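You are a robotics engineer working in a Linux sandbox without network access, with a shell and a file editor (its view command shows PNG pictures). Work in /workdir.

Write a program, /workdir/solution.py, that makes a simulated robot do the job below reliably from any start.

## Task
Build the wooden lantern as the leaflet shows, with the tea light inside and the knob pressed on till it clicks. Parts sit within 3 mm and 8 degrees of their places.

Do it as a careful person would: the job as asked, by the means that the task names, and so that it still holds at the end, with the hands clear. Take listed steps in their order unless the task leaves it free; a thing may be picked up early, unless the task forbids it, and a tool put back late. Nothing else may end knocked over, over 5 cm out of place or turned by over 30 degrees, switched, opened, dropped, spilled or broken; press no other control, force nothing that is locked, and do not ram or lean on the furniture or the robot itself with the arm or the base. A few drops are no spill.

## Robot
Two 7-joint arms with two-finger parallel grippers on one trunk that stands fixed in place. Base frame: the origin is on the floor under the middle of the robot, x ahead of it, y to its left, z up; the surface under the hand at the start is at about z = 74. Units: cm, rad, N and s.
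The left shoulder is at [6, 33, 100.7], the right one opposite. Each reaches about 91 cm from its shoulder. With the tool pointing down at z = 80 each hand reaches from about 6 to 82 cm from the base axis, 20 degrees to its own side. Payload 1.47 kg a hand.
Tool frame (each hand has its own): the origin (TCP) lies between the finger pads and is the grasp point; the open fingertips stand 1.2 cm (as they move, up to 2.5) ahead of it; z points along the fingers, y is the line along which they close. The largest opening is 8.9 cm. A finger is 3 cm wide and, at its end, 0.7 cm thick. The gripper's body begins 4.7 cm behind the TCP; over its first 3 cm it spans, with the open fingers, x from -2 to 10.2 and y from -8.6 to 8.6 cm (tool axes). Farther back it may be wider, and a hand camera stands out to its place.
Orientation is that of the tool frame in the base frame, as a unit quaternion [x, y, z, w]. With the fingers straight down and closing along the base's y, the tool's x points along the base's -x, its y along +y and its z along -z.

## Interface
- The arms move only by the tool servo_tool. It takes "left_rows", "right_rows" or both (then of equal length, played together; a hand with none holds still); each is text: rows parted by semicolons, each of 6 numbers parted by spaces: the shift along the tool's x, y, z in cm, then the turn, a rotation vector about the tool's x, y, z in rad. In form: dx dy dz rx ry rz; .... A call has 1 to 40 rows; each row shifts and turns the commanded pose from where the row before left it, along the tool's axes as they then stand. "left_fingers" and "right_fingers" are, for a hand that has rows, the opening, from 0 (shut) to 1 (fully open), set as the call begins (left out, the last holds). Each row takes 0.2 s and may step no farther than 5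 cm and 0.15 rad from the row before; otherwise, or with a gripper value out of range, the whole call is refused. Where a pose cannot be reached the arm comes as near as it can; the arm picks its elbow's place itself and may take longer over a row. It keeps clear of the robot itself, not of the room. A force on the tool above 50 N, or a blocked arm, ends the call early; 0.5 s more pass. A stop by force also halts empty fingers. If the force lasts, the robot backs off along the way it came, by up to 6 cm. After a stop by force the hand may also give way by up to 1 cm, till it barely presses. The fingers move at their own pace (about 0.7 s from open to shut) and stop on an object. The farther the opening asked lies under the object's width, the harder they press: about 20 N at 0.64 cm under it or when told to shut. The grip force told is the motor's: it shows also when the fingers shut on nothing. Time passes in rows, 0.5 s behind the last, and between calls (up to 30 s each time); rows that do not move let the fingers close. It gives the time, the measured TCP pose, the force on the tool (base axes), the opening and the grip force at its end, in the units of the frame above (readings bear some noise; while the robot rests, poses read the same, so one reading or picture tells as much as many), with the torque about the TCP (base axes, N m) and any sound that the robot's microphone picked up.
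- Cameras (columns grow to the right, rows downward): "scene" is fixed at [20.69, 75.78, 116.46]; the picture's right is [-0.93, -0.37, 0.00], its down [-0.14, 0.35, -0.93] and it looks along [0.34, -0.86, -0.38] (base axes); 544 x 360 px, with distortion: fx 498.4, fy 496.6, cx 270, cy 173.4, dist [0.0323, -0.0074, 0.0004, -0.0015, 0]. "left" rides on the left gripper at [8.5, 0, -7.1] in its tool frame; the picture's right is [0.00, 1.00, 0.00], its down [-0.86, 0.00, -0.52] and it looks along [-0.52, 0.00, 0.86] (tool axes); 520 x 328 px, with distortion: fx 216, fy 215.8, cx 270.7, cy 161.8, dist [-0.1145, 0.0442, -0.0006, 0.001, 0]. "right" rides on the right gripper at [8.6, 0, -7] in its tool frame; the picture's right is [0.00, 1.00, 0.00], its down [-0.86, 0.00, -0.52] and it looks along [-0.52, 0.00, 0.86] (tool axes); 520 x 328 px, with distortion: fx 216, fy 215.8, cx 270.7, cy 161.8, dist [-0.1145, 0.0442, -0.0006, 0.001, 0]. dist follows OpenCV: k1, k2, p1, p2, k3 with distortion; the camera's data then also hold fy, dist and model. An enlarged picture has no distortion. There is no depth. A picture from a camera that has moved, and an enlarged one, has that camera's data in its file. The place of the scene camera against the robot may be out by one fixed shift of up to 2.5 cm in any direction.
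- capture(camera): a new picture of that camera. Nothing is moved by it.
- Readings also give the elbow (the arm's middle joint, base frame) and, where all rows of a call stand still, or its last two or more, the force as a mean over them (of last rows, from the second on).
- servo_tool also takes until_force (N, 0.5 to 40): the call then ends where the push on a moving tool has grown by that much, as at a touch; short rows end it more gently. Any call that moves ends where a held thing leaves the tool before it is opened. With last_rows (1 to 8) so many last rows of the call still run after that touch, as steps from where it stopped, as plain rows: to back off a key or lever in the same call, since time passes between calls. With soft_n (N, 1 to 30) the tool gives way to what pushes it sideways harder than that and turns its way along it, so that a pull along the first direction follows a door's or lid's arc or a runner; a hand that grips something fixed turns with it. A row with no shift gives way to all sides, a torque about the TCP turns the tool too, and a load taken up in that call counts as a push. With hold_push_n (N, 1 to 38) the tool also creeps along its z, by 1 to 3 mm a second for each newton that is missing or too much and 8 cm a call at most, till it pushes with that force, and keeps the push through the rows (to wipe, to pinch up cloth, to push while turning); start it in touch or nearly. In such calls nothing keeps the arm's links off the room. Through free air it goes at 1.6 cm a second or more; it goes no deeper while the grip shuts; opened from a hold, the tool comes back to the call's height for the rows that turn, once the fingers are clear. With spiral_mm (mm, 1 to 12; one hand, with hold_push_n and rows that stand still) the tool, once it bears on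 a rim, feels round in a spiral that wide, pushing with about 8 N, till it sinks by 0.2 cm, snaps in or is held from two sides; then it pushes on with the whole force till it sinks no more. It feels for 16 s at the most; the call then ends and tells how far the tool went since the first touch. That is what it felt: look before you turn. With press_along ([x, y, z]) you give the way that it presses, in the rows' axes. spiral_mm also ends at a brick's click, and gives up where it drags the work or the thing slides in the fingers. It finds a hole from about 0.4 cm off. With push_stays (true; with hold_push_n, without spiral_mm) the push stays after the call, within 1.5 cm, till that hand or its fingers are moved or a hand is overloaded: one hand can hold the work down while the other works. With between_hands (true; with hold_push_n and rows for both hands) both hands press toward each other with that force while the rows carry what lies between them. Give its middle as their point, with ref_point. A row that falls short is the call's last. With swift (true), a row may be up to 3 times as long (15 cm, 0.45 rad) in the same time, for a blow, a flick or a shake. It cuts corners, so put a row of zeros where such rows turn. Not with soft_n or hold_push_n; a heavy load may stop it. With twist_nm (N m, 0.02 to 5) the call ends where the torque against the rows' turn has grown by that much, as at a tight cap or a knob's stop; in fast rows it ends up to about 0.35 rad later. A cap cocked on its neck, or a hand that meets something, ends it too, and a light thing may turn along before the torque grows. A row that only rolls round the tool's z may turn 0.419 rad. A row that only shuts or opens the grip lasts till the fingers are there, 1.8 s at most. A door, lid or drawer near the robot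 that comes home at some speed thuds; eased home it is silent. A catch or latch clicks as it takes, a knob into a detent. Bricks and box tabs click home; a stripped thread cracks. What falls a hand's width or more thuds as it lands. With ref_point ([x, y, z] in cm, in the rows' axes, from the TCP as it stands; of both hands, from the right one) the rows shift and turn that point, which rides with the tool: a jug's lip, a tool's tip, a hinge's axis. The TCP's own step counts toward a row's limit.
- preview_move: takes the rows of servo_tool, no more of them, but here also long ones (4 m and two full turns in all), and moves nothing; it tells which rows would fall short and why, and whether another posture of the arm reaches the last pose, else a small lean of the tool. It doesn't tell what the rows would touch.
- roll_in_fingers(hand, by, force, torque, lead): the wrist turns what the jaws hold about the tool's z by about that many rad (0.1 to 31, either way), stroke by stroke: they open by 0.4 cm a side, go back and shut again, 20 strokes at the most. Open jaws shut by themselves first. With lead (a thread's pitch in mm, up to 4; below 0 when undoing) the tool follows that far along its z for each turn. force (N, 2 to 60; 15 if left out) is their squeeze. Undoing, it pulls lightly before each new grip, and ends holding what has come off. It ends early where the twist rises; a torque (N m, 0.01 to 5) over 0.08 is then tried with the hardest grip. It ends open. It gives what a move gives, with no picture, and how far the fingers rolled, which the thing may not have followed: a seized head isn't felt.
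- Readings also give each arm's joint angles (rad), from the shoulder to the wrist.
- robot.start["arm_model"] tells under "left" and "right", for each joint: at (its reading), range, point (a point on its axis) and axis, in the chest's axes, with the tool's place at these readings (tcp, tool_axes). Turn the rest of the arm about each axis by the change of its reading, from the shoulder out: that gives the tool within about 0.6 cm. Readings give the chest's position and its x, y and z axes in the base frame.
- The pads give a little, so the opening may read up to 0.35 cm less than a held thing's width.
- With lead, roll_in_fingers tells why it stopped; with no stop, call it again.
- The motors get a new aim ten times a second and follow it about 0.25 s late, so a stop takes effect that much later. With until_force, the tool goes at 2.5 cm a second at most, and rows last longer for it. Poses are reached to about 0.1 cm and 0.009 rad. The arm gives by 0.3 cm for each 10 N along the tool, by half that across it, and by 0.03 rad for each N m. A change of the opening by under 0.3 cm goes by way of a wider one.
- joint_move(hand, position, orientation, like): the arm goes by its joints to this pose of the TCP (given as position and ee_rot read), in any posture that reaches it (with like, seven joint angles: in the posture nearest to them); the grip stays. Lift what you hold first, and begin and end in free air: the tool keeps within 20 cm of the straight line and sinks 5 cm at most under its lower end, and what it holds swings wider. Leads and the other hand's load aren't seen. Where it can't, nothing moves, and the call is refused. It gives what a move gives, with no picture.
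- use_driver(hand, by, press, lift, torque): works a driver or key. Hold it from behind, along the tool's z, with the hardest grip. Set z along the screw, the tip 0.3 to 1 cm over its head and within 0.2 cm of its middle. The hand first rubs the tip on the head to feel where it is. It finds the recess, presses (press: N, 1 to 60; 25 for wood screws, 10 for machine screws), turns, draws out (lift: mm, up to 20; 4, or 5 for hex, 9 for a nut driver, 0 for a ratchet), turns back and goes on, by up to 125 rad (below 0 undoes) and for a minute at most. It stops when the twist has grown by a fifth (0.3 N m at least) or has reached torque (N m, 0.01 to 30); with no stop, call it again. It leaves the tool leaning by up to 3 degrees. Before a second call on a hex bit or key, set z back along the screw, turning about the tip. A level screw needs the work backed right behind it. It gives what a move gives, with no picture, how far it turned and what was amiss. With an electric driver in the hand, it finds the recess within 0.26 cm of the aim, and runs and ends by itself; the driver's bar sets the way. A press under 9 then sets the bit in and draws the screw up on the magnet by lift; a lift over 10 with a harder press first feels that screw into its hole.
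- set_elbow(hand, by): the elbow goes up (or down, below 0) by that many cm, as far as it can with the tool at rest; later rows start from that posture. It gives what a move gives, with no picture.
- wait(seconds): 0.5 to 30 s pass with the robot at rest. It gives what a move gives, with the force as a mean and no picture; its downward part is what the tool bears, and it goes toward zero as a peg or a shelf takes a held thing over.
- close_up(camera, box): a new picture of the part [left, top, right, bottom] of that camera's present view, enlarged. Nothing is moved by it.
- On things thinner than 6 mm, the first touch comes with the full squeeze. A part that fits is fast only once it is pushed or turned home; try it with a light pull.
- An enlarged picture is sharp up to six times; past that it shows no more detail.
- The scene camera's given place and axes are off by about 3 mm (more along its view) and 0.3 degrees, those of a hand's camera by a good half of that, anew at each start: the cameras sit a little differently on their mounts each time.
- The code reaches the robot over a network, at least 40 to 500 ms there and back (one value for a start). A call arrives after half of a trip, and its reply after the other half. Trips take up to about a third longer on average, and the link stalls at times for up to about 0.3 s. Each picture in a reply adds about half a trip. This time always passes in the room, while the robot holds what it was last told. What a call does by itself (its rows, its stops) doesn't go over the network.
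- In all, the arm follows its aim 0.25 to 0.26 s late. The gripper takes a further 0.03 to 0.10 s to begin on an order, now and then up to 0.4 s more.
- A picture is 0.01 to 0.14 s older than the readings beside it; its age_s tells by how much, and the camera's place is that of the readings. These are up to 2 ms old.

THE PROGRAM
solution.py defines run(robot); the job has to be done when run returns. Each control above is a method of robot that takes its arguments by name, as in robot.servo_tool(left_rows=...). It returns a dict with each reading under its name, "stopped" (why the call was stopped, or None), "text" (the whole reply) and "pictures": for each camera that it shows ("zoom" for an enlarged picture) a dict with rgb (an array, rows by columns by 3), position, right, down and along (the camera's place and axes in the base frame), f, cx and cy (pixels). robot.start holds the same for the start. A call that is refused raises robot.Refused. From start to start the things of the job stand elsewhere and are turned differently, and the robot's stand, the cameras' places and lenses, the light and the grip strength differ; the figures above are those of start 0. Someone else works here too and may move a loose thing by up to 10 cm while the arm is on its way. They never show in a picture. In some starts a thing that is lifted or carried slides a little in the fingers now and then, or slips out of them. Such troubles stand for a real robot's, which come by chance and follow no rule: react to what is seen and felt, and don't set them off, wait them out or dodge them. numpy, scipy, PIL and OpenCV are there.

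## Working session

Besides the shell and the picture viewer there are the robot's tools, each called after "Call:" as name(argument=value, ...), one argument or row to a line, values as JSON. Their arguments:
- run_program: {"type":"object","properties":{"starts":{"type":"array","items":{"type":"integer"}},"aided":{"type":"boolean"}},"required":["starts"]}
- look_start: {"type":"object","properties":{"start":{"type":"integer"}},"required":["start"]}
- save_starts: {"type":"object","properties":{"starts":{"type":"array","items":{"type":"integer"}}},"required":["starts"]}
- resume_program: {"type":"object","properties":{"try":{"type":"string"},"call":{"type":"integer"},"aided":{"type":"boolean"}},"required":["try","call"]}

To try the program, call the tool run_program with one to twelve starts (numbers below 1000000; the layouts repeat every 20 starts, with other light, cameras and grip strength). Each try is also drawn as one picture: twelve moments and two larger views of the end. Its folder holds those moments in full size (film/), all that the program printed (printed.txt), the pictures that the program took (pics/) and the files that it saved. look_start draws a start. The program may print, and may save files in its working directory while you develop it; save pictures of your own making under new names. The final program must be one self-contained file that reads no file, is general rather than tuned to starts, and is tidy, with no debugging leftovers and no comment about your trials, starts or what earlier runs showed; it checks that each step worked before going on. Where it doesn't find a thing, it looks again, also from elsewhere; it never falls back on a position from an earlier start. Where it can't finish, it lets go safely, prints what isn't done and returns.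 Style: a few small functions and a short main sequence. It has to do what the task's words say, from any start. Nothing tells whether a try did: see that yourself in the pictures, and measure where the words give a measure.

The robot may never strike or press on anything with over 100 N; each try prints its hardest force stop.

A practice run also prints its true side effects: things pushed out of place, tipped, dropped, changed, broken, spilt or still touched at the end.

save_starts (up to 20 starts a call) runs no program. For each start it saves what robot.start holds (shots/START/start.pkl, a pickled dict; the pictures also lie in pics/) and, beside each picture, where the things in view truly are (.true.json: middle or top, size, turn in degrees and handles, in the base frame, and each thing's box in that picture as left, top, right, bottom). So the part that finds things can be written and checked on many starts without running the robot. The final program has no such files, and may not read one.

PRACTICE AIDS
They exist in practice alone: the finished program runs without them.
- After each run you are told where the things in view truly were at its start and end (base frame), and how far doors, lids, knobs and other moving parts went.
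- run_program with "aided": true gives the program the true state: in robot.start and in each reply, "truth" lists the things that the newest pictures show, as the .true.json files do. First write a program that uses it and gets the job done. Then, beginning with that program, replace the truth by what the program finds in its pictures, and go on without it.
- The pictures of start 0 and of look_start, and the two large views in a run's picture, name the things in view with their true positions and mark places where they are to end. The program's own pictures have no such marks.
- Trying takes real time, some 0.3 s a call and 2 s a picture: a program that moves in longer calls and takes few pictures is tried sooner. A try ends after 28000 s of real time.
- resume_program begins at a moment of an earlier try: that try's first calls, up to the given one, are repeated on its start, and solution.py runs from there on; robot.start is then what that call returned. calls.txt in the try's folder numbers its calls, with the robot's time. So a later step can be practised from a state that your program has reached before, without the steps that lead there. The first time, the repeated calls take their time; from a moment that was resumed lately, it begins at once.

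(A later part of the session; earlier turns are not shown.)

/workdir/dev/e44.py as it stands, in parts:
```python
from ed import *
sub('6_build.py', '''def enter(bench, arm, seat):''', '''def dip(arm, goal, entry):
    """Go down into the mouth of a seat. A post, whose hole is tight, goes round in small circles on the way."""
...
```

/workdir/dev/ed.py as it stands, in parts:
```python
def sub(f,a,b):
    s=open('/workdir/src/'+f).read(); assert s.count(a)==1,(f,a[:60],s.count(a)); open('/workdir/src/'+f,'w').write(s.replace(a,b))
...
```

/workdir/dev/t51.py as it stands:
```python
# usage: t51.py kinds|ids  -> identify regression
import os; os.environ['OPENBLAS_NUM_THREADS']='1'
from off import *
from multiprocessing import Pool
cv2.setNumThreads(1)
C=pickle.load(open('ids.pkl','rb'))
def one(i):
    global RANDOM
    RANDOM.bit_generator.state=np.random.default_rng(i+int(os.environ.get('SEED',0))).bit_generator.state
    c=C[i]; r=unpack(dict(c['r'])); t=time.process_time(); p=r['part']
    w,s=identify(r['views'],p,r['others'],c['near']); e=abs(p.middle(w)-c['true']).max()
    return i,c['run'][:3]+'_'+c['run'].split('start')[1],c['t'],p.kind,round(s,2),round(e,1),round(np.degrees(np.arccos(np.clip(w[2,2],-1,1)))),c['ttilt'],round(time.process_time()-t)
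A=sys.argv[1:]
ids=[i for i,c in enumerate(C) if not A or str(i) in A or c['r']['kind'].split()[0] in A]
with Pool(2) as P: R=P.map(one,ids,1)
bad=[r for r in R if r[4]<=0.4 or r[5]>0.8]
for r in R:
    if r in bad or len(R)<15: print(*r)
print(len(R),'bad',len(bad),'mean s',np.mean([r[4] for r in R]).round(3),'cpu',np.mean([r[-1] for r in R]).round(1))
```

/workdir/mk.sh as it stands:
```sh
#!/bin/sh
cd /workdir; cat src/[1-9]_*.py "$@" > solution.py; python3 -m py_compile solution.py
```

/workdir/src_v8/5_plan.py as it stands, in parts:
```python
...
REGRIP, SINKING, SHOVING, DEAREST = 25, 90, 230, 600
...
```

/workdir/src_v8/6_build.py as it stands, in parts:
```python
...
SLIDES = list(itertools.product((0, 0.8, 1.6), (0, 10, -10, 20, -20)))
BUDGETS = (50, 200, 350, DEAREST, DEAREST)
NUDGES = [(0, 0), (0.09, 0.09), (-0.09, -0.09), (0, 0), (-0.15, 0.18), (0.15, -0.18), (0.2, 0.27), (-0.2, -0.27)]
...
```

```bash
cd /workdir/dev; python3 - <<'E'
from ed import *
sub('6_build.py','BUDGETS = (50, 200, 350, DEAREST, DEAREST)','BUDGETS = (50, 200, 350) + 4 * (DEAREST,)')
E
sleep 500; cat t51.txt
```

```text
251 036_66 1213 roof 0.74 0.1 134 134 6
252 036_66 1261 roof 0.84 0.1 134 134 6
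253 036_66 1688 roof 0.83 0.0 134 134 6
254 036_66 1766 roof 0.78 0.0 133 134 6
255 036_66 1900 roof 0.81 0.1 134 134 6
256 036_66 1946 roof 0.85 0.0 134 134 5
260 036_67 896 roof 0.71 0.1 134 134 6
261 036_67 944 roof 0.88 0.1 134 134 6
272 036_71 754 roof 0.82 0.1 124 124 6
273 036_71 799 roof 0.73 0.0 124 124 5
274 036_71 824 roof 0.76 0.1 125 124 6
11 bad 0 mean s 0.795 cpu 5.8
```

```bash
cd /workdir/dev; while pgrep -f t51.py >/dev/null; do sleep 5; done; tail -n +13 t51.txt
```

```text
42 017_23 1316 panel 0.43 4.7 30 90 8
43 017_23 1381 panel 0.37 0.1 30 30 7
44 017_23 1416 panel 0.73 4.5 87 30 8
45 017_23 1482 panel 0.71 4.5 87 30 7
46 017_23 1827 panel 0.45 4.7 30 90 8
47 017_23 2041 panel 0.48 4.6 30 90 8
77 017_35 822 panel 0.68 0.9 43 42 8
79 017_35 919 panel 0.74 0.9 53 42 8
246 036_65 403 post 0.15 17.3 67 0 17
202 bad 9 mean s 0.8 cpu 7.3
```

```bash
cd /workdir; awk -F'[][]' '$2>=370 && $2<=500' runs/036_start65/log.txt | cut -c1-200; cp -r src src_v9; sed -i "s/^_P = .*/_P = {'tea light': 0.2, 'post': 0.2, 'panel': 0.25, 'frame': 0.7, 'roof': 0.3, 'knob': 0.7}/" dev/drop.py; ./mk.sh dev/hook.py dev/drop.py
```

```text
[371] DROP post [51.23 25.22 93.92]
[376] PRINT Trying again: the post slipped out of the fingers
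[384]  fit#29 call 191 examine post l s=0.04 d=[ 0.54  0.84 -0.28] [-5.   0.5 -3. ] at [51.8  26.08 93.69] tilt 5 err [ 0.1  -0.62 11.29] tyaw -90.0 ttilt 0
[403]  fit#30 call 201 identify post l s=0.75 d=[-0.11 -0.07  0.49] [  0.1  -0.3 -72.2] at [51.85 26.84 82.46] tilt 0 err [0.15 0.14 0.06] tyaw -90.0 ttilt 0 of 9 first 0.71
[403] identify post near [51.26 25.24 93.98] s=0.75 at [51.84 26.83 82.46] z [-0.01  0.    1.  ] err [0.14 0.13 0.06] tyaw -90.0 ttilt 0 cpu 4
[419]  fit#31 call 205 examine post l s=0.95 d=[-0.03 -0.03 -0.01] [ 0.2  0.2 -1.9] at [51.81 26.8  82.45] tilt 0 err [0.11 0.1  0.05] tyaw -90.0 ttilt 0
[429]  fit#32 call 210 refit_lantern base l s=0.86 d=[-0.02 -0.04  0.  ] [-0.1 -0.2 -0.2] at [45.13 -1.2  75.79] tilt 0 err [ 0.13  0.1  -0.01] tyaw -90.0 ttilt 0
[429] plan post l w1.8 cost 1 seat pick [52 27 87] yaw 90 lean -0 [ 40  -8   0  48 -83] put [41  3 87] yaw 180 lean -0 [ 40 -41   0  47  40] call 210
[436]  fit#33 call 213 take post l s=0.98 d=[-0.02  0.04  0.  ] [ 0.  -0.1 -0.1] at [51.8  26.85 82.42] tilt 0 err [0.1  0.15 0.02] tyaw -90.0 ttilt 0
[454]  fit#34 call 223 take_aim post l s=0.64 d=[0.21 0.1  0.  ] [-0.  -1.3  0. ] at [41.05  3.23 84.64] tilt 1 err [ 0.05  0.13 -0.06] tyaw 0.0 ttilt 0 of 15 first 0.64
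[454]  fit#35 call 223 take_aim base l s=0.85 d=[0.05 0.01 0.01] [ 0.1 -0.   0. ] at [45.18 -1.19 75.8 ] tilt 0 err [ 0.18  0.11 -0.  ] tyaw -90.0 ttilt 0
[477]  fit#36 call 234 examine post l s=0.95 d=[0.04 0.02 0.09] [0.1 0.1 0.2] at [41.01  3.05 82.  ] tilt 0 err [0.11 0.15 0.1 ] tyaw 0.0 ttilt 0
[477]  fit#37 call 234 examine base l s=0.95 d=[ 0.02 -0.03  0.01] [-0.1  0.  -0.4] at [45.2  -1.22 75.81] tilt 0 err [0.1  0.08 0.01] tyaw -90.0 ttilt 0
[488]  fit#38 call 239 examine post l s=0.93 d=[-0.02  0.04  0.01] [0.2 0.1 0.2] at [49.31 -5.42 81.97] tilt 0 err [0.11 0.18 0.07] tyaw -90.0 ttilt 0
[488]  fit#39 call 239 examine base l s=0.92 d=[-0.03  0.03 -0.02] [-0.1 -0.1  0.1] at [45.17 -1.19 75.79] tilt 0 err [ 0.07  0.11 -0.01] tyaw -90.0 ttilt 0
[498]  fit#40 call 244 examine post l s=0.92 d=[-0.01 -0.04  0.02] [0.3 0.2 0.1] at [49.38  2.95 81.95] tilt 0 err [0.08 0.15 0.05] tyaw -90.0 ttilt 0
[498]  fit#41 call 244 examine base l s=0.94 d=[ 0.01 -0.04 -0.01] [ 0.1 -0.   0. ] at [45.18 -1.23 75.78] tilt 0 err [ 0.08  0.07 -0.02] tyaw -90.0 ttilt 0
```

Call:
run_program(
  starts=[76,78,79,80,81,82,83,84],
  aided=true,
)

```text
start 76: the program ran to its end; ended at 2645 s after 1048 calls; force stops 0; side effects: none; picture: runs/037_start76/film.png
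truly, at the start (base frame, cm): battery tea light middle [62.3, 0.4, 76.5], turned -104.0 degrees; lantern post middle [42.5, 28.0, 81.3], turned -90.0 degrees; lantern post middle [47.5, 28.0, 81.3], turned -90.0 degrees; lantern post middle [52.5, 28.0, 81.3], turned -90.0 degrees; lantern post middle [57.5, 28.0, 81.3], turned -90.0 degrees; lantern panel middle [44.0, 16.0, 80.1], turned -90.0 degrees; lantern panel middle [48.0, 16.0, 80.1], turned -90.0 degrees; lantern panel middle [52.0, 16.0, 80.1], turned -90.0 degrees; lantern panel middle [56.0, 16.0, 80.1], turned -90.0 degrees; lantern frame middle [56.7, -20.1, 75.5], turned 10.0 degrees; lantern roof middle [38.6, -35.2, 78.0], turned 91.0 degrees; lantern knob middle [50.5, -31.2, 76.2], turned 46.0 degrees; lantern base middle [50.0, -1.5, 75.8], turned -90.0 degrees; lantern project board middle [46.0, -1.5, 75.1], turned -90.0 degrees
truly, at the end (base frame, cm): battery tea light middle [48.4, -1.9, 78.0], turned 145.0 degrees; lantern post middle [53.3, -5.2, 81.9], turned -79.0 degrees; lantern post middle [51.8, 3.1, 81.9], turned -79.0 degrees; lantern post middle [45.1, -6.8, 81.9], turned -79.0 degrees; lantern post middle [43.5, 1.5, 81.9], turned -79.0 degrees; lantern panel middle [47.6, 2.3, 81.9], turned -169.0 degrees; lantern panel middle [44.3, -2.6, 81.9], turned 100.0 degrees; lantern panel middle [49.2, -5.9, 81.9], turned 11.0 degrees; lantern panel middle [52.5, -1.1, 81.9], turned -79.0 degrees; lantern frame middle [48.4, -1.8, 87.8], turned 101.0 degrees; lantern roof middle [48.4, -1.9, 90.7], turned 101.0 degrees; lantern knob middle [48.4, -1.9, 94.1], turned 152.0 degrees

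start 78: the program ran to its end; ended at 903 s after 487 calls; force stops 0; side effects: none; picture: runs/037_start78/film.png
truly, at the start (base frame, cm): battery tea light middle [40.7, -17.8, 76.8], turned -89.0 degrees; lantern post middle [47.5, 23.0, 81.3], turned -90.0 degrees; lantern post middle [52.5, 23.0, 81.3], turned -90.0 degrees; lantern post middle [57.5, 23.0, 81.3], turned -90.0 degrees; lantern post middle [62.5, 23.0, 81.3], turned -90.0 degrees; lantern panel middle [49.0, 11.0, 80.1], turned -90.0 degrees; lantern panel middle [53.0, 11.0, 80.1], turned -90.0 degrees; lantern panel middle [57.0, 11.0, 80.1], turned -90.0 degrees; lantern panel middle [61.0, 11.0, 80.1], turned -90.0 degrees; lantern frame middle [58.5, -22.5, 75.5], turned -86.0 degrees; lantern roof middle [46.2, -36.8, 78.0], turned 80.0 degrees; lantern knob middle [55.9, -39.2, 76.2], turned -98.0 degrees; lantern base middle [55.0, -6.5, 75.8], turned -90.0 degrees; lantern project board middle [51.0, -6.5, 75.1], turned -90.0 degrees; yellow baby t-shirt middle [59.1, 92.3, 76.0], its own corners (two of the hem, then the upper outer ends) [[52.5, 92.3, 74.2], [53.8, 95.2, 74.8], [55.1, 100.5, 74.1], [61.4, 88.4, 74.1]], the middle of its top edge [61.0, 98.5, 74.2], 30% lying open
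truly, at the end (base frame, cm): battery tea light middle [54.9, -6.6, 78.0], turned -108.0 degrees; lantern post middle [59.1, -10.8, 81.9], turned -90.0 degrees; lantern post middle [59.1, -2.4, 81.9], turned -90.0 degrees; lantern post middle [50.7, -10.8, 81.9], turned -89.0 degrees; lantern post middle [50.7, -2.4, 81.9], turned -90.0 degrees; lantern panel middle [59.1, -6.6, 81.9], turned -90.0 degrees; lantern panel middle [55.0, -10.7, 81.9], turned 0.0 degrees; lantern panel middle [55.0, -2.4, 81.9], turned 0.0 degrees; lantern panel middle [50.7, -6.6, 81.9], turned -90.0 degrees; lantern frame middle [55.0, -6.6, 87.8], turned 0.0 degrees; lantern roof middle [55.0, -6.6, 90.7], turned 90.0 degrees; lantern knob middle [55.0, -6.6, 94.1], turned -81.0 degrees

start 79: the program ran to its end; ended at 1371 s after 607 calls; force stops 0; side effects: none; picture: runs/037_start79/film.png
truly, at the start (base frame, cm): battery tea light middle [48.1, -25.7, 76.8], turned -97.0 degrees; lantern post middle [52.5, 33.0, 81.3], turned -90.0 degrees; lantern post middle [57.5, 33.0, 81.3], turned -90.0 degrees; lantern post middle [62.5, 33.0, 81.3], turned -90.0 degrees; lantern post middle [67.5, 33.0, 81.3], turned -90.0 degrees; lantern panel middle [54.0, 21.0, 80.1], turned -90.0 degrees; lantern panel middle [58.0, 21.0, 80.1], turned -90.0 degrees; lantern panel middle [62.0, 21.0, 80.1], turned -90.0 degrees; lantern panel middle [66.0, 21.0, 80.1], turned -90.0 degrees; lantern frame middle [63.5, -12.5, 75.5], turned -86.0 degrees; lantern roof middle [72.6, -27.8, 77.7], turned -113.0 degrees; lantern knob middle [47.4, -17.0, 76.2], turned -106.0 degrees; lantern base middle [60.0, 3.5, 75.8], turned -90.0 degrees; lantern project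 board middle [56.0, 3.5, 75.1], turned -90.0 degrees
truly, at the end (base frame, cm): battery tea light middle [59.9, 3.4, 78.0], turned -75.0 degrees; lantern post middle [64.1, -0.8, 81.9], turned -91.0 degrees; lantern post middle [64.2, 7.6, 81.9], turned -90.0 degrees; lantern post middle [55.7, -0.8, 81.9], turned -90.0 degrees; lantern post middle [55.8, 7.6, 81.9], turned -91.0 degrees; lantern panel middle [64.2, 3.3, 81.9], turned -91.0 degrees; lantern panel middle [59.9, -0.8, 81.9], turned 0.0 degrees; lantern panel middle [60.1, 7.6, 81.9], turned 0.0 degrees; lantern panel middle [55.7, 3.5, 81.9], turned -91.0 degrees; lantern frame middle [59.9, 3.4, 87.8], turned -90.0 degrees; lantern roof middle [60.0, 3.4, 90.7], turned -90.0 degrees; lantern knob middle [60.0, 3.4, 94.1], turned -95.0 degrees

start 80: the program ran to its end; ended at 1051 s after 561 calls; force stops 0; side effects: none; picture: runs/037_start80/film.png
truly, at the start (base frame, cm): battery tea light middle [35.0, 17.1, 76.8], turned 10.0 degrees; lantern post middle [42.5, 33.0, 81.3], turned -90.0 degrees; lantern post middle [47.5, 33.0, 81.3], turned -90.0 degrees; lantern post middle [52.5, 33.0, 81.3], turned -90.0 degrees; lantern post middle [57.5, 33.0, 81.3], turned -90.0 degrees; lantern panel middle [44.0, 21.0, 80.1], turned -90.0 degrees; lantern panel middle [48.0, 21.0, 80.1], turned -90.0 degrees; lantern panel middle [52.0, 21.0, 80.1], turned -90.0 degrees; lantern panel middle [56.0, 21.0, 80.1], turned -90.0 degrees; lantern frame middle [53.5, -12.5, 75.5], turned -86.0 degrees; lantern roof middle [35.5, -22.9, 78.0], turned 57.0 degrees; lantern knob middle [62.7, 1.5, 75.3], turned -126.0 degrees; lantern base middle [50.0, 3.5, 75.8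], turned -90.0 degrees; lantern project board middle [46.0, 3.5, 75.1], turned -90.0 degrees; blue sock middle [69.9, 49.6, 74.4], its own corners (two of the hem, then the upper outer ends) [[55.8, 53.3, 74.5], [69.1, 43.0, 74.5], [85.1, 50.2, 74.6], [82.4, 55.3, 74.7]], the middle of its top edge [67.0, 50.0, 74.1], 100% lying open; lantern leaflet middle [79.7, 4.5, 87.3], turned -89.0 degrees
truly, at the end (base frame, cm): battery tea light middle [50.0, 3.6, 78.0], turned 8.0 degrees; lantern post middle [54.2, -0.6, 81.9], turned -90.0 degrees; lantern post middle [54.2, 7.8, 81.9], turned -90.0 degrees; lantern post middle [45.8, -0.7, 81.9], turned -91.0 degrees; lantern post middle [45.8, 7.8, 81.9], turned -90.0 degrees; lantern panel middle [54.2, 3.6, 81.9], turned -90.0 degrees; lantern panel middle [50.0, -0.7, 81.9], turned 0.0 degrees; lantern panel middle [50.0, 7.8, 81.9], turned -1.0 degrees; lantern panel middle [45.8, 3.6, 81.9], turned -89.0 degrees; lantern frame middle [49.9, 3.5, 87.8], turned 0.0 degrees; lantern roof middle [50.0, 3.6, 90.7], turned 0.0 degrees; lantern knob middle [50.0, 3.6, 94.1], turned -37.0 degrees

start 81: the program ran to its end; ended at 3693 s after 1406 calls; force stops 0; side effects: none; picture: runs/037_start81/film.png
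truly, at the start (base frame, cm): battery tea light middle [40.6, 16.4, 76.8], turned 54.0 degrees; lantern post middle [47.5, 28.0, 81.3], turned -90.0 degrees; lantern post middle [52.5, 28.0, 81.3], turned -90.0 degrees; lantern post middle [57.5, 28.0, 81.3], turned -90.0 degrees; lantern post middle [62.5, 28.0, 81.3], turned -90.0 degrees; lantern panel middle [49.0, 16.0, 80.1], turned -90.0 degrees; lantern panel middle [53.0, 16.0, 80.1], turned -90.0 degrees; lantern panel middle [57.0, 16.0, 80.1], turned -90.0 degrees; lantern panel middle [61.0, 16.0, 80.1], turned -90.0 degrees; lantern frame middle [58.5, -17.5, 75.5], turned -86.0 degrees; lantern roof middle [45.8, -38.4, 77.9], turned -63.0 degrees; lantern knob middle [38.1, -23.1, 76.2], turned -88.0 degrees; lantern base middle [55.0, -1.5, 75.8], turned -90.0 degrees; lantern project board middle [51.0, -1.5, 75.1], turned -90.0 degrees; lantern leaflet middle [84.1, 1.5, 87.3], turned -102.0 degrees
truly, at the end (base frame, cm): battery tea light middle [51.4, 1.4, 78.0], turned 139.0 degrees; lantern post middle [54.8, -3.7, 82.0], turned -100.0 degrees; lantern post middle [56.2, 4.7, 81.9], turned -97.0 degrees; lantern post middle [46.0, -2.5, 82.1], turned -100.0 degrees; lantern post middle [47.4, 6.9, 82.1], turned -100.0 degrees; lantern panel middle [55.5, 0.5, 81.9], turned -100.0 degrees; lantern panel middle [52.1, 4.9, 81.9], turned -2.0 degrees; lantern panel middle [50.7, -3.1, 81.9], turned -9.0 degrees; lantern panel middle [46.7, 1.6, 82.4], turned -100.0 degrees; lantern frame middle [58.5, -17.5, 75.5], turned -86.0 degrees; lantern roof middle [45.8, -38.5, 77.8], turned -64.0 degrees; lantern knob middle [38.1, -23.1, 76.2], turned -88.0 degrees

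start 82: the program ran to its end; ended at 1701 s after 845 calls; force stops 0; side effects: none; picture: runs/037_start82/film.png
truly, at the start (base frame, cm): battery tea light middle [28.2, -26.5, 76.8], turned 161.0 degrees; lantern post middle [37.5, 18.0, 81.3], turned -90.0 degrees; lantern post middle [42.5, 18.0, 81.3], turned -90.0 degrees; lantern post middle [47.5, 18.0, 81.3], turned -90.0 degrees; lantern post middle [52.5, 18.0, 81.3], turned -90.0 degrees; lantern panel middle [39.0, 6.0, 80.1], turned -90.0 degrees; lantern panel middle [43.0, 6.0, 80.1], turned -90.0 degrees; lantern panel middle [47.0, 6.0, 80.1], turned -90.0 degrees; lantern panel middle [51.0, 6.0, 80.1], turned -90.0 degrees; lantern frame middle [48.5, -27.5, 75.5], turned -86.0 degrees; lantern roof middle [44.2, -54.0, 77.1], turned -63.0 degrees; lantern knob middle [49.5, -38.9, 76.2], turned 100.0 degrees; lantern project board middle [41.0, -11.5, 75.1], turned -90.0 degrees; lantern base middle [45.0, -11.5, 75.8], turned -90.0 degrees; lantern leaflet middle [68.7, -3.9, 87.3], turned -88.0 degrees
truly, at the end (base frame, cm): battery tea light middle [45.0, -11.3, 78.0], turned -166.0 degrees; lantern post middle [49.3, -15.5, 81.9], turned 180.0 degrees; lantern post middle [49.1, -7.1, 81.9], turned -89.0 degrees; lantern post middle [40.9, -15.7, 81.9], turned -89.0 degrees; lantern post middle [40.7, -7.2, 81.9], turned -179.0 degrees; lantern panel middle [49.2, -11.2, 81.9], turned -89.0 degrees; lantern panel middle [45.1, -15.5, 81.9], turned -179.0 degrees; lantern panel middle [44.9, -7.1, 81.9], turned -179.0 degrees; lantern panel middle [40.8, -11.5, 81.9], turned -89.0 degrees; lantern frame middle [45.0, -11.4, 87.8], turned 1.0 degrees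; lantern roof middle [44.9, -11.5, 90.7], turned 1.0 degrees; lantern knob middle [44.9, -11.5, 94.1], turned 111.0 degrees

start 83: the program ran to its end; ended at 1026 s after 492 calls; force stops 0; side effects: none; picture: runs/037_start83/film.png
truly, at the start (base frame, cm): battery tea light middle [43.1, 16.7, 76.8], turned 110.0 degrees; lantern post middle [47.5, 28.0, 81.3], turned -90.0 degrees; lantern post middle [52.5, 28.0, 81.3], turned -90.0 degrees; lantern post middle [57.5, 28.0, 81.3], turned -90.0 degrees; lantern post middle [62.5, 28.0, 81.3], turned -90.0 degrees; lantern panel middle [49.0, 16.0, 80.1], turned -90.0 degrees; lantern panel middle [53.0, 16.0, 80.1], turned -90.0 degrees; lantern panel middle [57.0, 16.0, 80.1], turned -90.0 degrees; lantern panel middle [61.0, 16.0, 80.1], turned -90.0 degrees; lantern frame middle [44.2, -16.9, 75.5], turned 26.0 degrees; lantern roof middle [50.0, -34.8, 78.0], turned -43.0 degrees; lantern knob middle [62.0, -43.8, 75.3], turned 96.0 degrees; lantern base middle [55.0, -1.5, 75.8], turned -90.0 degrees; lantern project board middle [51.0, -1.5, 75.1], turned -90.0 degrees; lantern leaflet middle [78.2, -8.2, 87.3], turned -91.0 degrees
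truly, at the end (base frame, cm): battery tea light middle [54.9, -1.5, 78.0], turned -130.0 degrees; lantern post middle [59.2, -5.7, 81.9], turned -90.0 degrees; lantern post middle [59.2, 2.7, 81.9], turned -90.0 degrees; lantern post middle [50.8, -5.8, 81.9], turned -90.0 degrees; lantern post middle [50.8, 2.7, 81.9], turned -91.0 degrees; lantern panel middle [59.3, -1.6, 81.9], turned -90.0 degrees; lantern panel middle [55.1, -5.8, 81.9], turned 0.0 degrees; lantern panel middle [55.1, 2.6, 81.9], turned 0.0 degrees; lantern panel middle [50.8, -1.6, 81.9], turned -90.0 degrees; lantern frame middle [55.1, -1.5, 87.8], turned 0.0 degrees; lantern roof middle [55.1, -1.4, 90.7], turned 0.0 degrees; lantern knob middle [55.1, -1.4, 94.1], turned 174.0 degrees

start 84: the program ran to its end; ended at 1476 s after 690 calls; force stops 0; side effects: none; picture: runs/037_start84/film.png
truly, at the start (base frame, cm): battery tea light middle [36.8, -22.7, 76.8], turned -170.0 degrees; lantern post middle [42.5, 33.0, 81.3], turned -90.0 degrees; lantern post middle [47.5, 33.0, 81.3], turned -90.0 degrees; lantern post middle [52.5, 33.0, 81.3], turned -90.0 degrees; lantern post middle [57.5, 33.0, 81.3], turned -90.0 degrees; lantern panel middle [44.0, 21.0, 80.1], turned -90.0 degrees; lantern panel middle [48.0, 21.0, 80.1], turned -90.0 degrees; lantern panel middle [52.0, 21.0, 80.1], turned -90.0 degrees; lantern panel middle [56.0, 21.0, 80.1], turned -90.0 degrees; lantern frame middle [53.5, -12.5, 75.5], turned -86.0 degrees; lantern roof middle [44.6, -34.7, 77.7], turned -116.0 degrees; lantern knob middle [38.2, -16.8, 76.2], turned 135.0 degrees; lantern base middle [50.0, 3.5, 75.8], turned -90.0 degrees; lantern project board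 middle [46.0, 3.5, 75.1], turned -90.0 degrees; lantern leaflet middle [72.7, -2.6, 87.3], turned -89.0 degrees
truly, at the end (base frame, cm): battery tea light middle [50.0, 3.3, 78.0], turned -147.0 degrees; lantern post middle [54.3, -0.8, 81.9], turned 1.0 degrees; lantern post middle [54.2, 7.6, 81.9], turned -89.0 degrees; lantern post middle [45.9, -1.0, 81.9], turned -179.0 degrees; lantern post middle [45.8, 7.4, 81.9], turned -89.0 degrees; lantern panel middle [54.2, 3.4, 81.9], turned -89.0 degrees; lantern panel middle [50.1, -0.9, 81.9], turned 1.0 degrees; lantern panel middle [50.0, 7.5, 81.9], turned 1.0 degrees; lantern panel middle [45.9, 3.2, 81.9], turned -89.0 degrees; lantern frame middle [50.1, 3.3, 87.8], turned 1.0 degrees; lantern roof middle [50.1, 3.2, 90.7], turned -179.0 degrees; lantern knob middle [50.1, 3.2, 94.1], turned 142.0 degrees
```

```bash
cd /workdir; for d in runs/037_*; do echo "== $d"; grep -h "PRINT\|DROP\|end real\|REFUSED\|Traceback\|go_over" $d/log.txt | grep -v "slipped out" | cut -c1-100 | head -40; done
```

```text
== runs/037_start76
[516] DROP panel [44.78 14.82 92.91]
[578] PRINT Putting off: the panel is hard to take where it lies
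[639] go_over 5 -> 5
[656] PRINT Putting off: the panel is hard to take where it lies
[699] DROP panel [52.89  8.57 95.88]
[895] PRINT Putting off: the panel is hard to take where it lies
[965] go_over 5 -> 5
[1295] go_over 7 -> 7
[1678] go_over 8 -> 8
[1727] DROP panel [47.29 10.83 94.63]
[1903] PRINT Trying again: the right arm was stopped on its way: stopped in row 2 (right hand): the 
[2160] go_over 9 -> 9
[2191] DROP frame [ 54.79 -15.81  87.25]
[2410] DROP knob [ 49.9  -23.69  84.69]
[2498] PRINT Putting off: the knob is hard to take where it lies
[2637] PRINT The lantern is built.
[2645] end real 2234 cpu 424
== runs/037_start78
[136] DROP tea light [50.54 -9.95 81.18]
[189] go_over 1 -> 1
[707] DROP frame [ 57.83 -19.93  91.38]
[896] PRINT The lantern is built.
[903] end real 798 cpu 76
== runs/037_start79
[620] DROP panel [61.55 13.73 94.65]
[816] go_over 9 -> 9
[969] DROP knob [53.84 -6.84 91.85]
[1055] PRINT Putting off: the knob is hard to take where it lies
[1119] PRINT Trying again: the hand met something on its way to the knob
[1363] PRINT The lantern is built.
[1371] end real 1252 cpu 206
== runs/037_start80
[128]   REFUSED joint_move it found no way there; nothing moved
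[291] DROP post [50.69 20.35 94.09]
[404] go_over 3 -> 3
[698] DROP panel [52.81 15.75 92.59]
[893] go_over 9 -> 9
[1043] PRINT The lantern is built.
[1051] end real 973 cpu 131
== runs/037_start81
[558] PRINT Putting off: the panel is hard to take where it lies
[1171] go_over 9 -> 2
[1669] PRINT Putting off: the base is not to be found
[1869] PRINT Putting off: the post is not to be found
[2167] PRINT Putting off: the base is not to be found
[2394] PRINT Putting off: the base is not to be found
[2637] PRINT Putting off: the base is not to be found
[2908] PRINT Putting off: the post is not to be found
[3114] PRINT Putting off: the base is not to be found
[3316] PRINT Putting off: the base is not to be found
[3681] PRINT Putting off: the base is not to be found
[3681] PRINT Not done: dev time cap. Not in place: roof, frame, knob, post, post, post, panel, panel
[3693] end real 3387 cpu 1011
== runs/037_start82
[585] DROP panel [48.31  1.66 90.43]
[641] PRINT Putting off: the panel is hard to take where it lies
[703] go_over 8 -> 8
[872] go_over 9 -> 9
[897] DROP frame [ 48.34 -27.45  89.22]
[1093] DROP knob [ 45.03 -11.35  97.67]
[1170] PRINT Putting off: the knob is hard to take where it lies
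[1455] PRINT Trying again: the knob does not go into its seat
[1694] PRINT The lantern is built.
[1701] end real 1654 cpu 363
== runs/037_start83
[888] DROP knob [ 56.81 -12.87  94.97]
[1017] PRINT The lantern is built.
[1026] end real 894 cpu 109
== runs/037_start84
[336] go_over 2 -> 2
[368] DROP post [53.75  9.17 85.91]
[499] go_over 3 -> 3
[604] PRINT Trying again: the post does not go into its seat
[708] go_over 4 -> 4
[863] DROP panel [49.85 -0.88 95.95]
[1064] go_over 7 -> 7
[1228] DROP frame [ 53.2  -11.16  90.72]
[1467] PRINT The lantern is built.
[1476] end real 1241 cpu 156
```

```bash
cd /workdir; awk -F'[][]' '$2>=470 && $2<=1420' runs/037_start81/log.txt | grep -v "fit#.*identify" | sed 's/stopped in row.*//; s/ of [0-9]* first.*//' | cut -c1-190
```

```text
[475]  fit#37 call 229 examine panel l s=0.97 d=[-0.01 -0.1   0.08] [-0.5  0.2  0.3] at [58.98 -1.41 81.9 ] tilt 1 err [-0.02  0.09  0.  ] tyaw -90.0 ttilt 0
[475]  fit#38 call 229 examine base l s=0.95 d=[-0.02  0.02  0.04] [-0.  -0.1  0. ] at [54.77 -1.27 75.79] tilt 0 err [-0.03  0.13 -0.01] tyaw -90.0 ttilt 0
[485]  fit#39 call 234 examine panel l s=0.97 d=[-0.26  0.06 -0.1 ] [-0.1  0.3  0.1] at [52.97 16.15 79.97] tilt 0 err [-0.03  0.15 -0.13] tyaw -90.0 ttilt 0
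[485] plan panel l w0.4 cost 6 seat pick [53 16 85] yaw 90 lean -0 [ 43 -20   0  47 -70] put [55 -5 87] yaw 180 lean -0 [ 56 -38   0  60  38] call 234
[492]  fit#40 call 237 take panel l s=0.97 d=[ 0.02 -0.01 -0.  ] [ 0.  -0.1 -0.1] at [52.99 16.14 79.97] tilt 0 err [-0.01  0.14 -0.13] tyaw -90.0 ttilt 0
[502]   stop 242 cross/travel/enter [53.48, 8.18, 99.88] [-0.6, -0.6, -0.9] 
[506] PRINT Trying again: the panel slipped out of the fingers
[512]  fit#41 call 248 examine panel l s=0.02 d=[-0.47  0.7  -0.19] [0.2 5.3 2. ] at [53.01  8.87 94.56] tilt 5 err [-3.99 -7.13 14.46] tyaw -90.0 ttilt 0
[531] identify panel near [53.48  8.17 94.75] s=0.96 at [54.74  4.95 78.17] z [ 0.01 -0.99  0.14] err [ 0.04  0.15 -0.03] tyaw -3.0 ttilt 82 cpu 4
[548]  fit#43 call 263 examine panel l s=0.95 d=[-0.01 -0.03 -0.  ] [-0.1  0.4 -0.2] at [54.73  4.92 78.17] tilt 82 err [ 0.03  0.12 -0.03] tyaw -3.0 ttilt 82
[548]  fit#44 call 263 examine base l s=0.73 d=[ 0.04 -0.01  0.  ] [-0.   0.1 -0.1] at [54.81 -1.28 75.79] tilt 0 err [ 0.01  0.12 -0.01] tyaw -90.0 ttilt 0
[558] PRINT Putting off: the panel is hard to take where it lies
[558]  fit#45 call 268 refit_lantern base l s=0.72 d=[0.   0.01 0.01] [-0.  -0.  -0.3] at [54.82 -1.28 75.78] tilt 0 err [ 0.02  0.12 -0.02] tyaw -90.0 ttilt 0
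[596]  fit#46 call 272 examine panel l s=0.95 d=[-0.27  0.04 -0.04] [-0.3  0.5  0.1] at [56.97 16.14 80.04] tilt 1 err [-0.03  0.14 -0.06] tyaw -90.0 ttilt 0
[596] plan panel l w0.4 cost 7 seat pick [57 16 85] yaw 90 lean -0 [ 47 -18   0  50 -72] put [55 -5 87] yaw 179 lean -0 [ 56 -38   0  60  37] call 272
[603]  fit#47 call 275 take panel l s=0.93 d=[ 0.02 -0.06 -0.  ] [ 0.  -0.1 -0. ] at [56.99 16.08 80.04] tilt 0 err [-0.01  0.08 -0.06] tyaw -90.0 ttilt 0
[619]  fit#48 call 285 take_aim panel l s=1.00 d=[0.02 0.17 0.03] [-0.1 -0.1  0. ] at [54.82 -5.18 94.17] tilt 0 err [-0.08  0.22 -0.03] tyaw -1.0 ttilt 0
[619]  fit#49 call 285 take_aim base l s=0.80 d=[ 0.01  0.05 -0.  ] [-0.1 -0.   0.4] at [54.83 -1.23 75.78] tilt 0 err [ 0.03  0.17 -0.02] tyaw -90.0 ttilt 0
[652]  fit#50 call 300 examine panel r s=0.96 d=[-0.17 -0.32 -0.02] [-0.1 -0.2  0.1] at [54.62 -5.74 81.84] tilt 0 err [-0.28 -0.14 -0.06] tyaw -1.0 ttilt 0
[652]  fit#51 call 300 examine base r s=0.76 d=[ 0.05 -0.24  0.04] [0.1 0.1 0. ] at [54.88 -1.47 75.82] tilt 0 err [ 0.08 -0.07  0.02] tyaw -90.0 ttilt 0
[668]  fit#52 call 307 examine panel l s=0.96 d=[-0.27  0.02 -0.04] [-0.2  0.4  0.1] at [60.97 16.14 80.04] tilt 0 err [-0.03  0.14 -0.06] tyaw -90.0 ttilt 0
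[668] plan panel l w0.4 cost 3 seat pick [61 16 85] yaw 90 lean -0 [ 51 -17   0  53 -73] put [51 -1 87] yaw 90 lean 0 [ 50 -38   0  54 -53] call 307
[675]  fit#53 call 310 take panel l s=0.96 d=[ 0.05 -0.06 -0.  ] [ 0.  -0.1 -0.1] at [61.02 16.08 80.04] tilt 0 err [ 0.02  0.08 -0.06] tyaw -90.0 ttilt 0
[688]  fit#54 call 317 take_aim panel l s=0.78 d=[ 0.02  0.05 -0.03] [0.6 0.  0. ] at [50.67 -1.27 94.08] tilt 1 err [ 0.07  0.13 -0.12] tyaw -90.0 ttilt 1
[688]  fit#55 call 317 take_aim base l s=0.72 d=[-0.07  0.11 -0.  ] [-0.  -0.   0.1] at [54.81 -1.36 75.82] tilt 0 err [0.01 0.04 0.02] tyaw -90.0 ttilt 0
[721]  fit#56 call 338 examine panel l s=0.97 d=[ 0.02 -0.06  0.17] [-1.9 -0.7  0.3] at [50.64 -1.4  82.07] tilt 2 err [ 0.04  0.1  -0.13] tyaw -91.0 ttilt 1
[721]  fit#57 call 338 examine base l s=0.27 d=[0.11 0.01 0.02] [-0.2  0.3 -0.7] at [54.92 -1.35 75.84] tilt 0 err [0.12 0.05 0.04] tyaw -90.0 ttilt 0
[732]  fit#58 call 343 examine panel l s=0.99 d=[ 0.04  0.24 -0.15] [-7.5 -0.7 -0.1] at [54.77  5.16 78.02] tilt 74 err [-0.03  0.06 -0.08] tyaw -7.0 ttilt 74
[732]  fit#59 call 343 examine base l s=0.32 d=[0.02 0.1  0.02] [-0.1  0.6 -0.6] at [54.83 -1.26 75.84] tilt 1 err [0.03 0.14 0.04] tyaw -90.0 ttilt 0
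[742]  fit#60 call 348 refit_lantern base l s=0.39 d=[0.05 0.   0.09] [ 0.1  0.8 -0.7] at [54.86 -1.36 75.87] tilt 1 err [0.06 0.04 0.07] tyaw -90.0 ttilt 0
[742]  fit#61 call 348 refit_lantern base l s=0.95 d=[-0.07  0.03 -0.01] [ 0.3 -0.1  1. ] at [54.79 -1.33 75.86] tilt 1 err [-0.01  0.07  0.06] tyaw -90.0 ttilt 0
[742] plan panel l w7.3 cost 121 rest pick [55  8 79] yaw 268 lean 23 [ 54 -16  23  69  89] put [41 32 77] yaw 270 lean 8 [28  1 10 27 77] call 348
[783]  fit#62 call 351 take panel l s=0.93 d=[-0.06 -0.12  0.01] [ 0.   0.  -0.3] at [54.71  5.05 78.03] tilt 74 err [-0.09 -0.05 -0.07] tyaw -7.0 ttilt 74
[819]  fit#63 call 366 examine panel l s=0.96 d=[-0.04  0.16 -0.1 ] [-1.6 -1.   0. ] at [41.09 29.71 75.05] tilt 89 err [-0.01  0.21 -0.05] tyaw 0.0 ttilt 90
[828]  fit#64 call 370 refit_lantern base l s=0.35 d=[ 0.85 -0.01  0.04] [-0.2  0.4 -1.9] at [55.63 -1.34 75.81] tilt 0 err [0.43 0.06 0.01] tyaw -92.0 ttilt 0
[828]  fit#65 call 370 refit_lantern base l s=0.75 d=[-0.45  0.02  0.  ] [-0.  -0.  -0.1] at [55.18 -1.32 75.82] tilt 0 err [-0.02  0.08  0.02] tyaw -92.0 ttilt 0
[828] plan panel l w7.3 cost 70 seat pick [41 25 77] yaw -90 lean -45 [ 38 -33  32  63 153] put [55  5 89] yaw 268 lean 45 [ 46 -16  45  53  68] call 370
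[864]  fit#66 call 373 take panel l s=0.99 d=[-0.03 -0.07 -0.01] [ 0. -0. -0.] at [41.05 29.64 75.07] tilt 90 err [-0.05  0.14 -0.03] tyaw 0.0 ttilt 90
[877]  fit#67 call 380 take_aim panel l s=0.95 d=[-0.16  0.01 -0.4 ] [ 1.3  0.5 -0.1] at [55.19  2.85 93.63] tilt 2 err [-0.01  0.15 -0.07] tyaw -3.0 ttilt 2
[877]  fit#68 call 380 take_aim base l s=0.53 d=[0.06 0.2  0.01] [-0.   0.1 -1.8] at [55.24 -1.12 75.83] tilt 1 err [0.04 0.28 0.03] tyaw -92.0 ttilt 0
[903]  fit#69 call 391 examine panel l s=0.33 d=[-0.19  0.07  0.54] [-0.2  1.3 -0.9] at [55.39  3.16 82.42] tilt 2 err [-0.11  0.16 -2.38] tyaw -5.0 ttilt 2
[920] identify panel near [55.59  3.09 81.88] s=0.78 at [55.46  3.11 84.78] z [0.03 0.03 1.  ] err [-0.04  0.11 -0.02] tyaw -5.0 ttilt 2 cpu 7
[938]  fit#71 call 404 examine panel l s=1.00 d=[ 0.02  0.03 -0.05] [-0.1 -0.1  0.4] at [55.48  3.14 84.73] tilt 2 err [-0.02  0.14 -0.07] tyaw -5.0 ttilt 2
[938]  fit#72 call 404 examine base l s=0.25 d=[-0.11 -0.15  0.01] [ 0.  -0.3  2.2] at [55.13 -1.27 75.84] tilt 0 err [-0.07  0.13  0.04] tyaw -92.0 ttilt 0
[949]  fit#73 call 409 refit_lantern base l s=0.33 d=[-0.12 -0.19  0.07] [-0.2 -0.5  1.5] at [55.11 -1.31 75.85] tilt 1 err [-0.09  0.09  0.05] tyaw -92.0 ttilt 0
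[949]  fit#74 call 409 refit_lantern base l s=0.72 d=[ 0.1  -0.   -0.02] [-0.2  0.1  0.2] at [55.21 -1.32 75.83] tilt 1 err [0.01 0.08 0.03] tyaw -92.0 ttilt 0
[949] plan panel l w0.4 cost 3 seat pick [56  3 90] yaw 175 lean 2 [ 52 -30   2  61  24] put [55  3 87] yaw 178 lean -0 [ 51 -31   0  55  29] call 409
[983]  fit#75 call 412 take panel l s=0.89 d=[-0.01 -0.   -0.  ] [-0.  -0.  -0.2] at [55.47  3.14 84.73] tilt 2 err [-0.03  0.14 -0.07] tyaw -5.0 ttilt 2
[1005]  fit#76 call 424 examine panel l s=0.98 d=[ 0.1   0.57 -0.13] [-4.2  0.8 -1.4] at [55.42  3.49 81.75] tilt 5 err [ 0.02  0.19 -0.15] tyaw -4.0 ttilt 5
[1005]  fit#77 call 424 examine base l s=0.45 d=[-0.04  0.07 -0.01] [ 0.1  0.5 -0.8] at [55.17 -1.25 75.82] tilt 0 err [0.07 0.05 0.02] tyaw -93.0 ttilt 0
[1015]  fit#78 call 429 refit_lantern base l s=0.50 d=[-0.04  0.1   0.03] [-0.   0.  -1.1] at [55.17 -1.23 75.8 ] tilt 0 err [0.07 0.07 0.  ] tyaw -93.0 ttilt 0
[1015]  fit#79 call 429 refit_lantern base l s=0.81 d=[-0.01 -0.   -0.01] [-0.  -0.   0.6] at [55.16 -1.23 75.81] tilt 0 err [0.06 0.07 0.01] tyaw -93.0 ttilt 0
[1015] plan panel l w0.4 cost 5 seat pick [55  4 87] yaw 176 lean 0 [ 50 -29   4  52  23] put [55  3 87] yaw 177 lean 0 [ 51 -31   0  56  28] call 429
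[1049]  fit#80 call 432 take panel l s=0.90 d=[-0.04  0.01  0.  ] [ 0. -0. -0.] at [55.39  3.5  81.75] tilt 5 err [-0.01  0.2  -0.15] tyaw -4.0 ttilt 5
[1061]  fit#81 call 439 take_aim panel l s=0.88 d=[0.05 0.19 0.07] [-0.1 -0.1 -0. ] at [55.52  3.15 94.26] tilt 0 err [ 0.02  0.15 -0.04] tyaw -3.0 ttilt 0
[1061]  fit#82 call 439 take_aim base l s=0.58 d=[0.02 0.13 0.01] [-0.   0.  -0.2] at [55.18 -1.1  75.81] tilt 0 err [0.08 0.1  0.01] tyaw -93.0 ttilt 0
[1087]  fit#83 call 451 examine panel l s=0.83 d=[-0.01 -0.09 -0.08] [0.  0.5 1.2] at [55.4   3.01 81.8 ] tilt 1 err [-0.1   0.11 -0.1 ] tyaw -2.0 ttilt 0
[1087]  fit#84 call 451 examine base l s=0.58 d=[-0.44  0.52  0.02] [ 0.   0.1 -7. ] at [54.74 -0.58 75.84] tilt 0 err [0.04 0.12 0.04] tyaw -100.0 ttilt 0
[1103]  fit#85 call 458 examine post r s=0.19 d=[-0.42 -0.49  0.11] [2.4 7.2 4.4] at [58.74 -5.99 82.05] tilt 8 err [ 0.74 -0.09  0.05] tyaw -100.0 ttilt 4
[1112]  fit#86 call 462 examine post r s=0.91 d=[ 0.03 -0.23 -0.01] [ 0.1 -0.  -3.9] at [59.63  2.65 81.92] tilt 0 err [ 0.03 -0.05  0.02] tyaw -97.0 ttilt 0
[1112]  fit#87 call 462 examine base r s=0.51 d=[-0.42  0.37 -0.01] [-0.   0.3 -7.1] at [54.76 -0.73 75.81] tilt 0 err [ 0.06 -0.03  0.01] tyaw -100.0 ttilt 0
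[1122]  fit#88 call 467 examine post r s=0.15 d=[-0.49  0.33  0.03] [ 3.8  8.8 10.8] at [50.29 -4.73 81.98] tilt 10 err [ 0.49 -0.23 -0.02] tyaw -100.0 ttilt 5
[1132]  fit#89 call 472 examine post r s=0.27 d=[0.2  0.82 0.33] [ 2.7  0.2 -5.5] at [51.41  4.14 82.26] tilt 3 err [ 0.01 -0.66  0.26] tyaw -100.0 ttilt 6
[1141]  fit#90 call 477 examine panel r s=0.95 d=[-0.37  0.23 -0.06] [-0.5  0.2 -7.1] at [59.01 -1.08 81.83] tilt 1 err [ 0.11  0.42 -0.07] tyaw -100.0 ttilt 0
[1141]  fit#91 call 477 examine base r s=0.54 d=[-0.44  0.41 -0.  ] [ 0.2 -0.  -7.2] at [54.75 -0.69 75.81] tilt 0 err [0.05 0.01 0.01] tyaw -100.0 ttilt 0
[1151]  fit#92 call 482 examine panel r s=0.74 d=[-0.03 -0.15 -0.06] [ 4.2 -0.5 -6.3] at [54.94 -5.44 81.83] tilt 4 err [ 0.94 -0.24 -0.07] tyaw -9.0 ttilt 4
[1151]  fit#93 call 482 examine base r s=0.58 d=[-0.42  0.46 -0.01] [ 0.1  0.1 -6.9] at [54.76 -0.63 75.81] tilt 0 err [0.06 0.07 0.01] tyaw -100.0 ttilt 0
[1161]  fit#94 call 487 examine panel r s=0.84 d=[-0.28  0.63  0.44] [ 3.6  0.  -8.8] at [50.72 -0.24 82.33] tilt 4 err [0.12 0.06 0.03] tyaw -102.0 ttilt 2
[1161]  fit#95 call 487 examine base r s=0.47 d=[ 0.06 -0.25 -0.01] [0.  0.  0.4] at [55.24 -1.34 75.8 ] tilt 0 err [ 0.54 -0.64  0.  ] tyaw -100.0 ttilt 0
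[1171]  fit#96 call 492 examine panel r s=0.82 d=[ 0.3  -0.24  0.04] [ 0.1 -0.3  1.1] at [55.71  2.86 81.92] tilt 0 err [ 0.21 -0.04  0.02] tyaw -2.0 ttilt 0
[1171]  fit#97 call 492 examine base r s=0.81 d=[-0.42  0.39  0.  ] [ 0.1 -0.  -7.3] at [54.76 -0.7  75.81] tilt 0 err [ 0.06 -0.    0.01] tyaw -100.0 ttilt 0
[1171] go_over 9 -> 2
[1180]  fit#98 call 496 examine post r s=0.19 d=[-0.52  0.32 -0.01] [ 3.6  7.9 10.3] at [50.26 -4.74 81.93] tilt 9 err [ 0.46 -0.24 -0.07] tyaw -100.0 ttilt 5
[1198] identify post near [50.77 -5.06 81.95] s=0.63 at [49.82 -4.53 82.01] z [-0.02 -0.09  1.  ] err [ 0.02 -0.03  0.01] tyaw -100.0 ttilt 5 cpu 12
[1221]  fit#100 call 510 examine post r s=0.84 d=[-0.01 -0.07 -0.07] [-0.4  0.5  0.2] at [49.81 -4.6  81.94] tilt 5 err [ 0.01 -0.1  -0.06] tyaw -100.0 ttilt 5
[1221]  fit#101 call 510 examine base r s=0.90 d=[ 0.03  0.08 -0.01] [ 0.  -0.   0.3] at [54.79 -0.62 75.8 ] tilt 0 err [0.09 0.08 0.  ] tyaw -100.0 ttilt 0
[1221] plan post r w0 cost 229 rest pick [54 -5 90] yaw 180 lean 0 [ 50  31   0  57 -31] put [49 -5 90] yaw 180 lean 0 [ 46  34   0  54 -34] call 510
[1267]  fit#102 call 521 examine post r s=0.01 d=[-0.27  0.04 -0.  ] [-0.3 -1.7  1.4] at [44.54 -4.58 81.93] tilt 5 err [-4.76 -0.08 -0.17] tyaw -100.0 ttilt 7
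[1285] identify post near [44.81 -4.62 81.93] s=0.57 at [49.33 -4.46 82.05] z [-0.1  -0.08  0.99] err [ 0.03  0.04 -0.05] tyaw -100.0 ttilt 7 cpu 8
[1304]  fit#104 call 535 examine post r s=0.81 d=[-0.04 -0.05 -0.03] [-0.2  0.1  1.5] at [49.29 -4.51 82.02] tilt 7 err [-0.01 -0.01 -0.08] tyaw -100.0 ttilt 7
[1304]  fit#105 call 535 examine base r s=0.87 d=[-0.03  0.02 -0.01] [ 0.  -0.   0.2] at [54.76 -0.6  75.79] tilt 0 err [ 0.06  0.1  -0.01] tyaw -100.0 ttilt 0
[1314]  fit#106 call 540 refit_lantern base r s=0.76 d=[ 0.01 -0.1   0.  ] [ 0.   0.  -0.4] at [54.77 -0.7  75.78] tilt 0 err [ 0.07 -0.   -0.02] tyaw -100.0 ttilt 0
[1314] plan post l w0 cost 233 rest pick [52 -6 90] yaw 150 lean -20 [ 46 -41   5  30  16] put [48 -4 90] yaw 150 lean -20 [ 41 -42   6  27  18] call 540
[1369]  fit#107 call 553 examine post l s=0.11 d=[-0.14 -0.44 -0.13] [-4.1 -0.9 12.3] at [44.82 -2.47 81.88] tilt 6 err [-1.58  0.43 -0.22] tyaw -116.0 ttilt 6
[1385] identify post near [44.96 -2.02 82.02] s=0.49 at [46.36 -2.73 82.1 ] z [-0.1  -0.01  0.99] err [-0.04  0.17 -0.  ] tyaw -116.0 ttilt 6 cpu 12
[1408]  fit#109 call 567 examine post l s=0.59 d=[ 0.   -0.04 -0.05] [ 0.1 -0.3 -1.6] at [46.36 -2.77 82.05] tilt 6 err [-0.04  0.13 -0.05] tyaw -116.0 ttilt 6
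```

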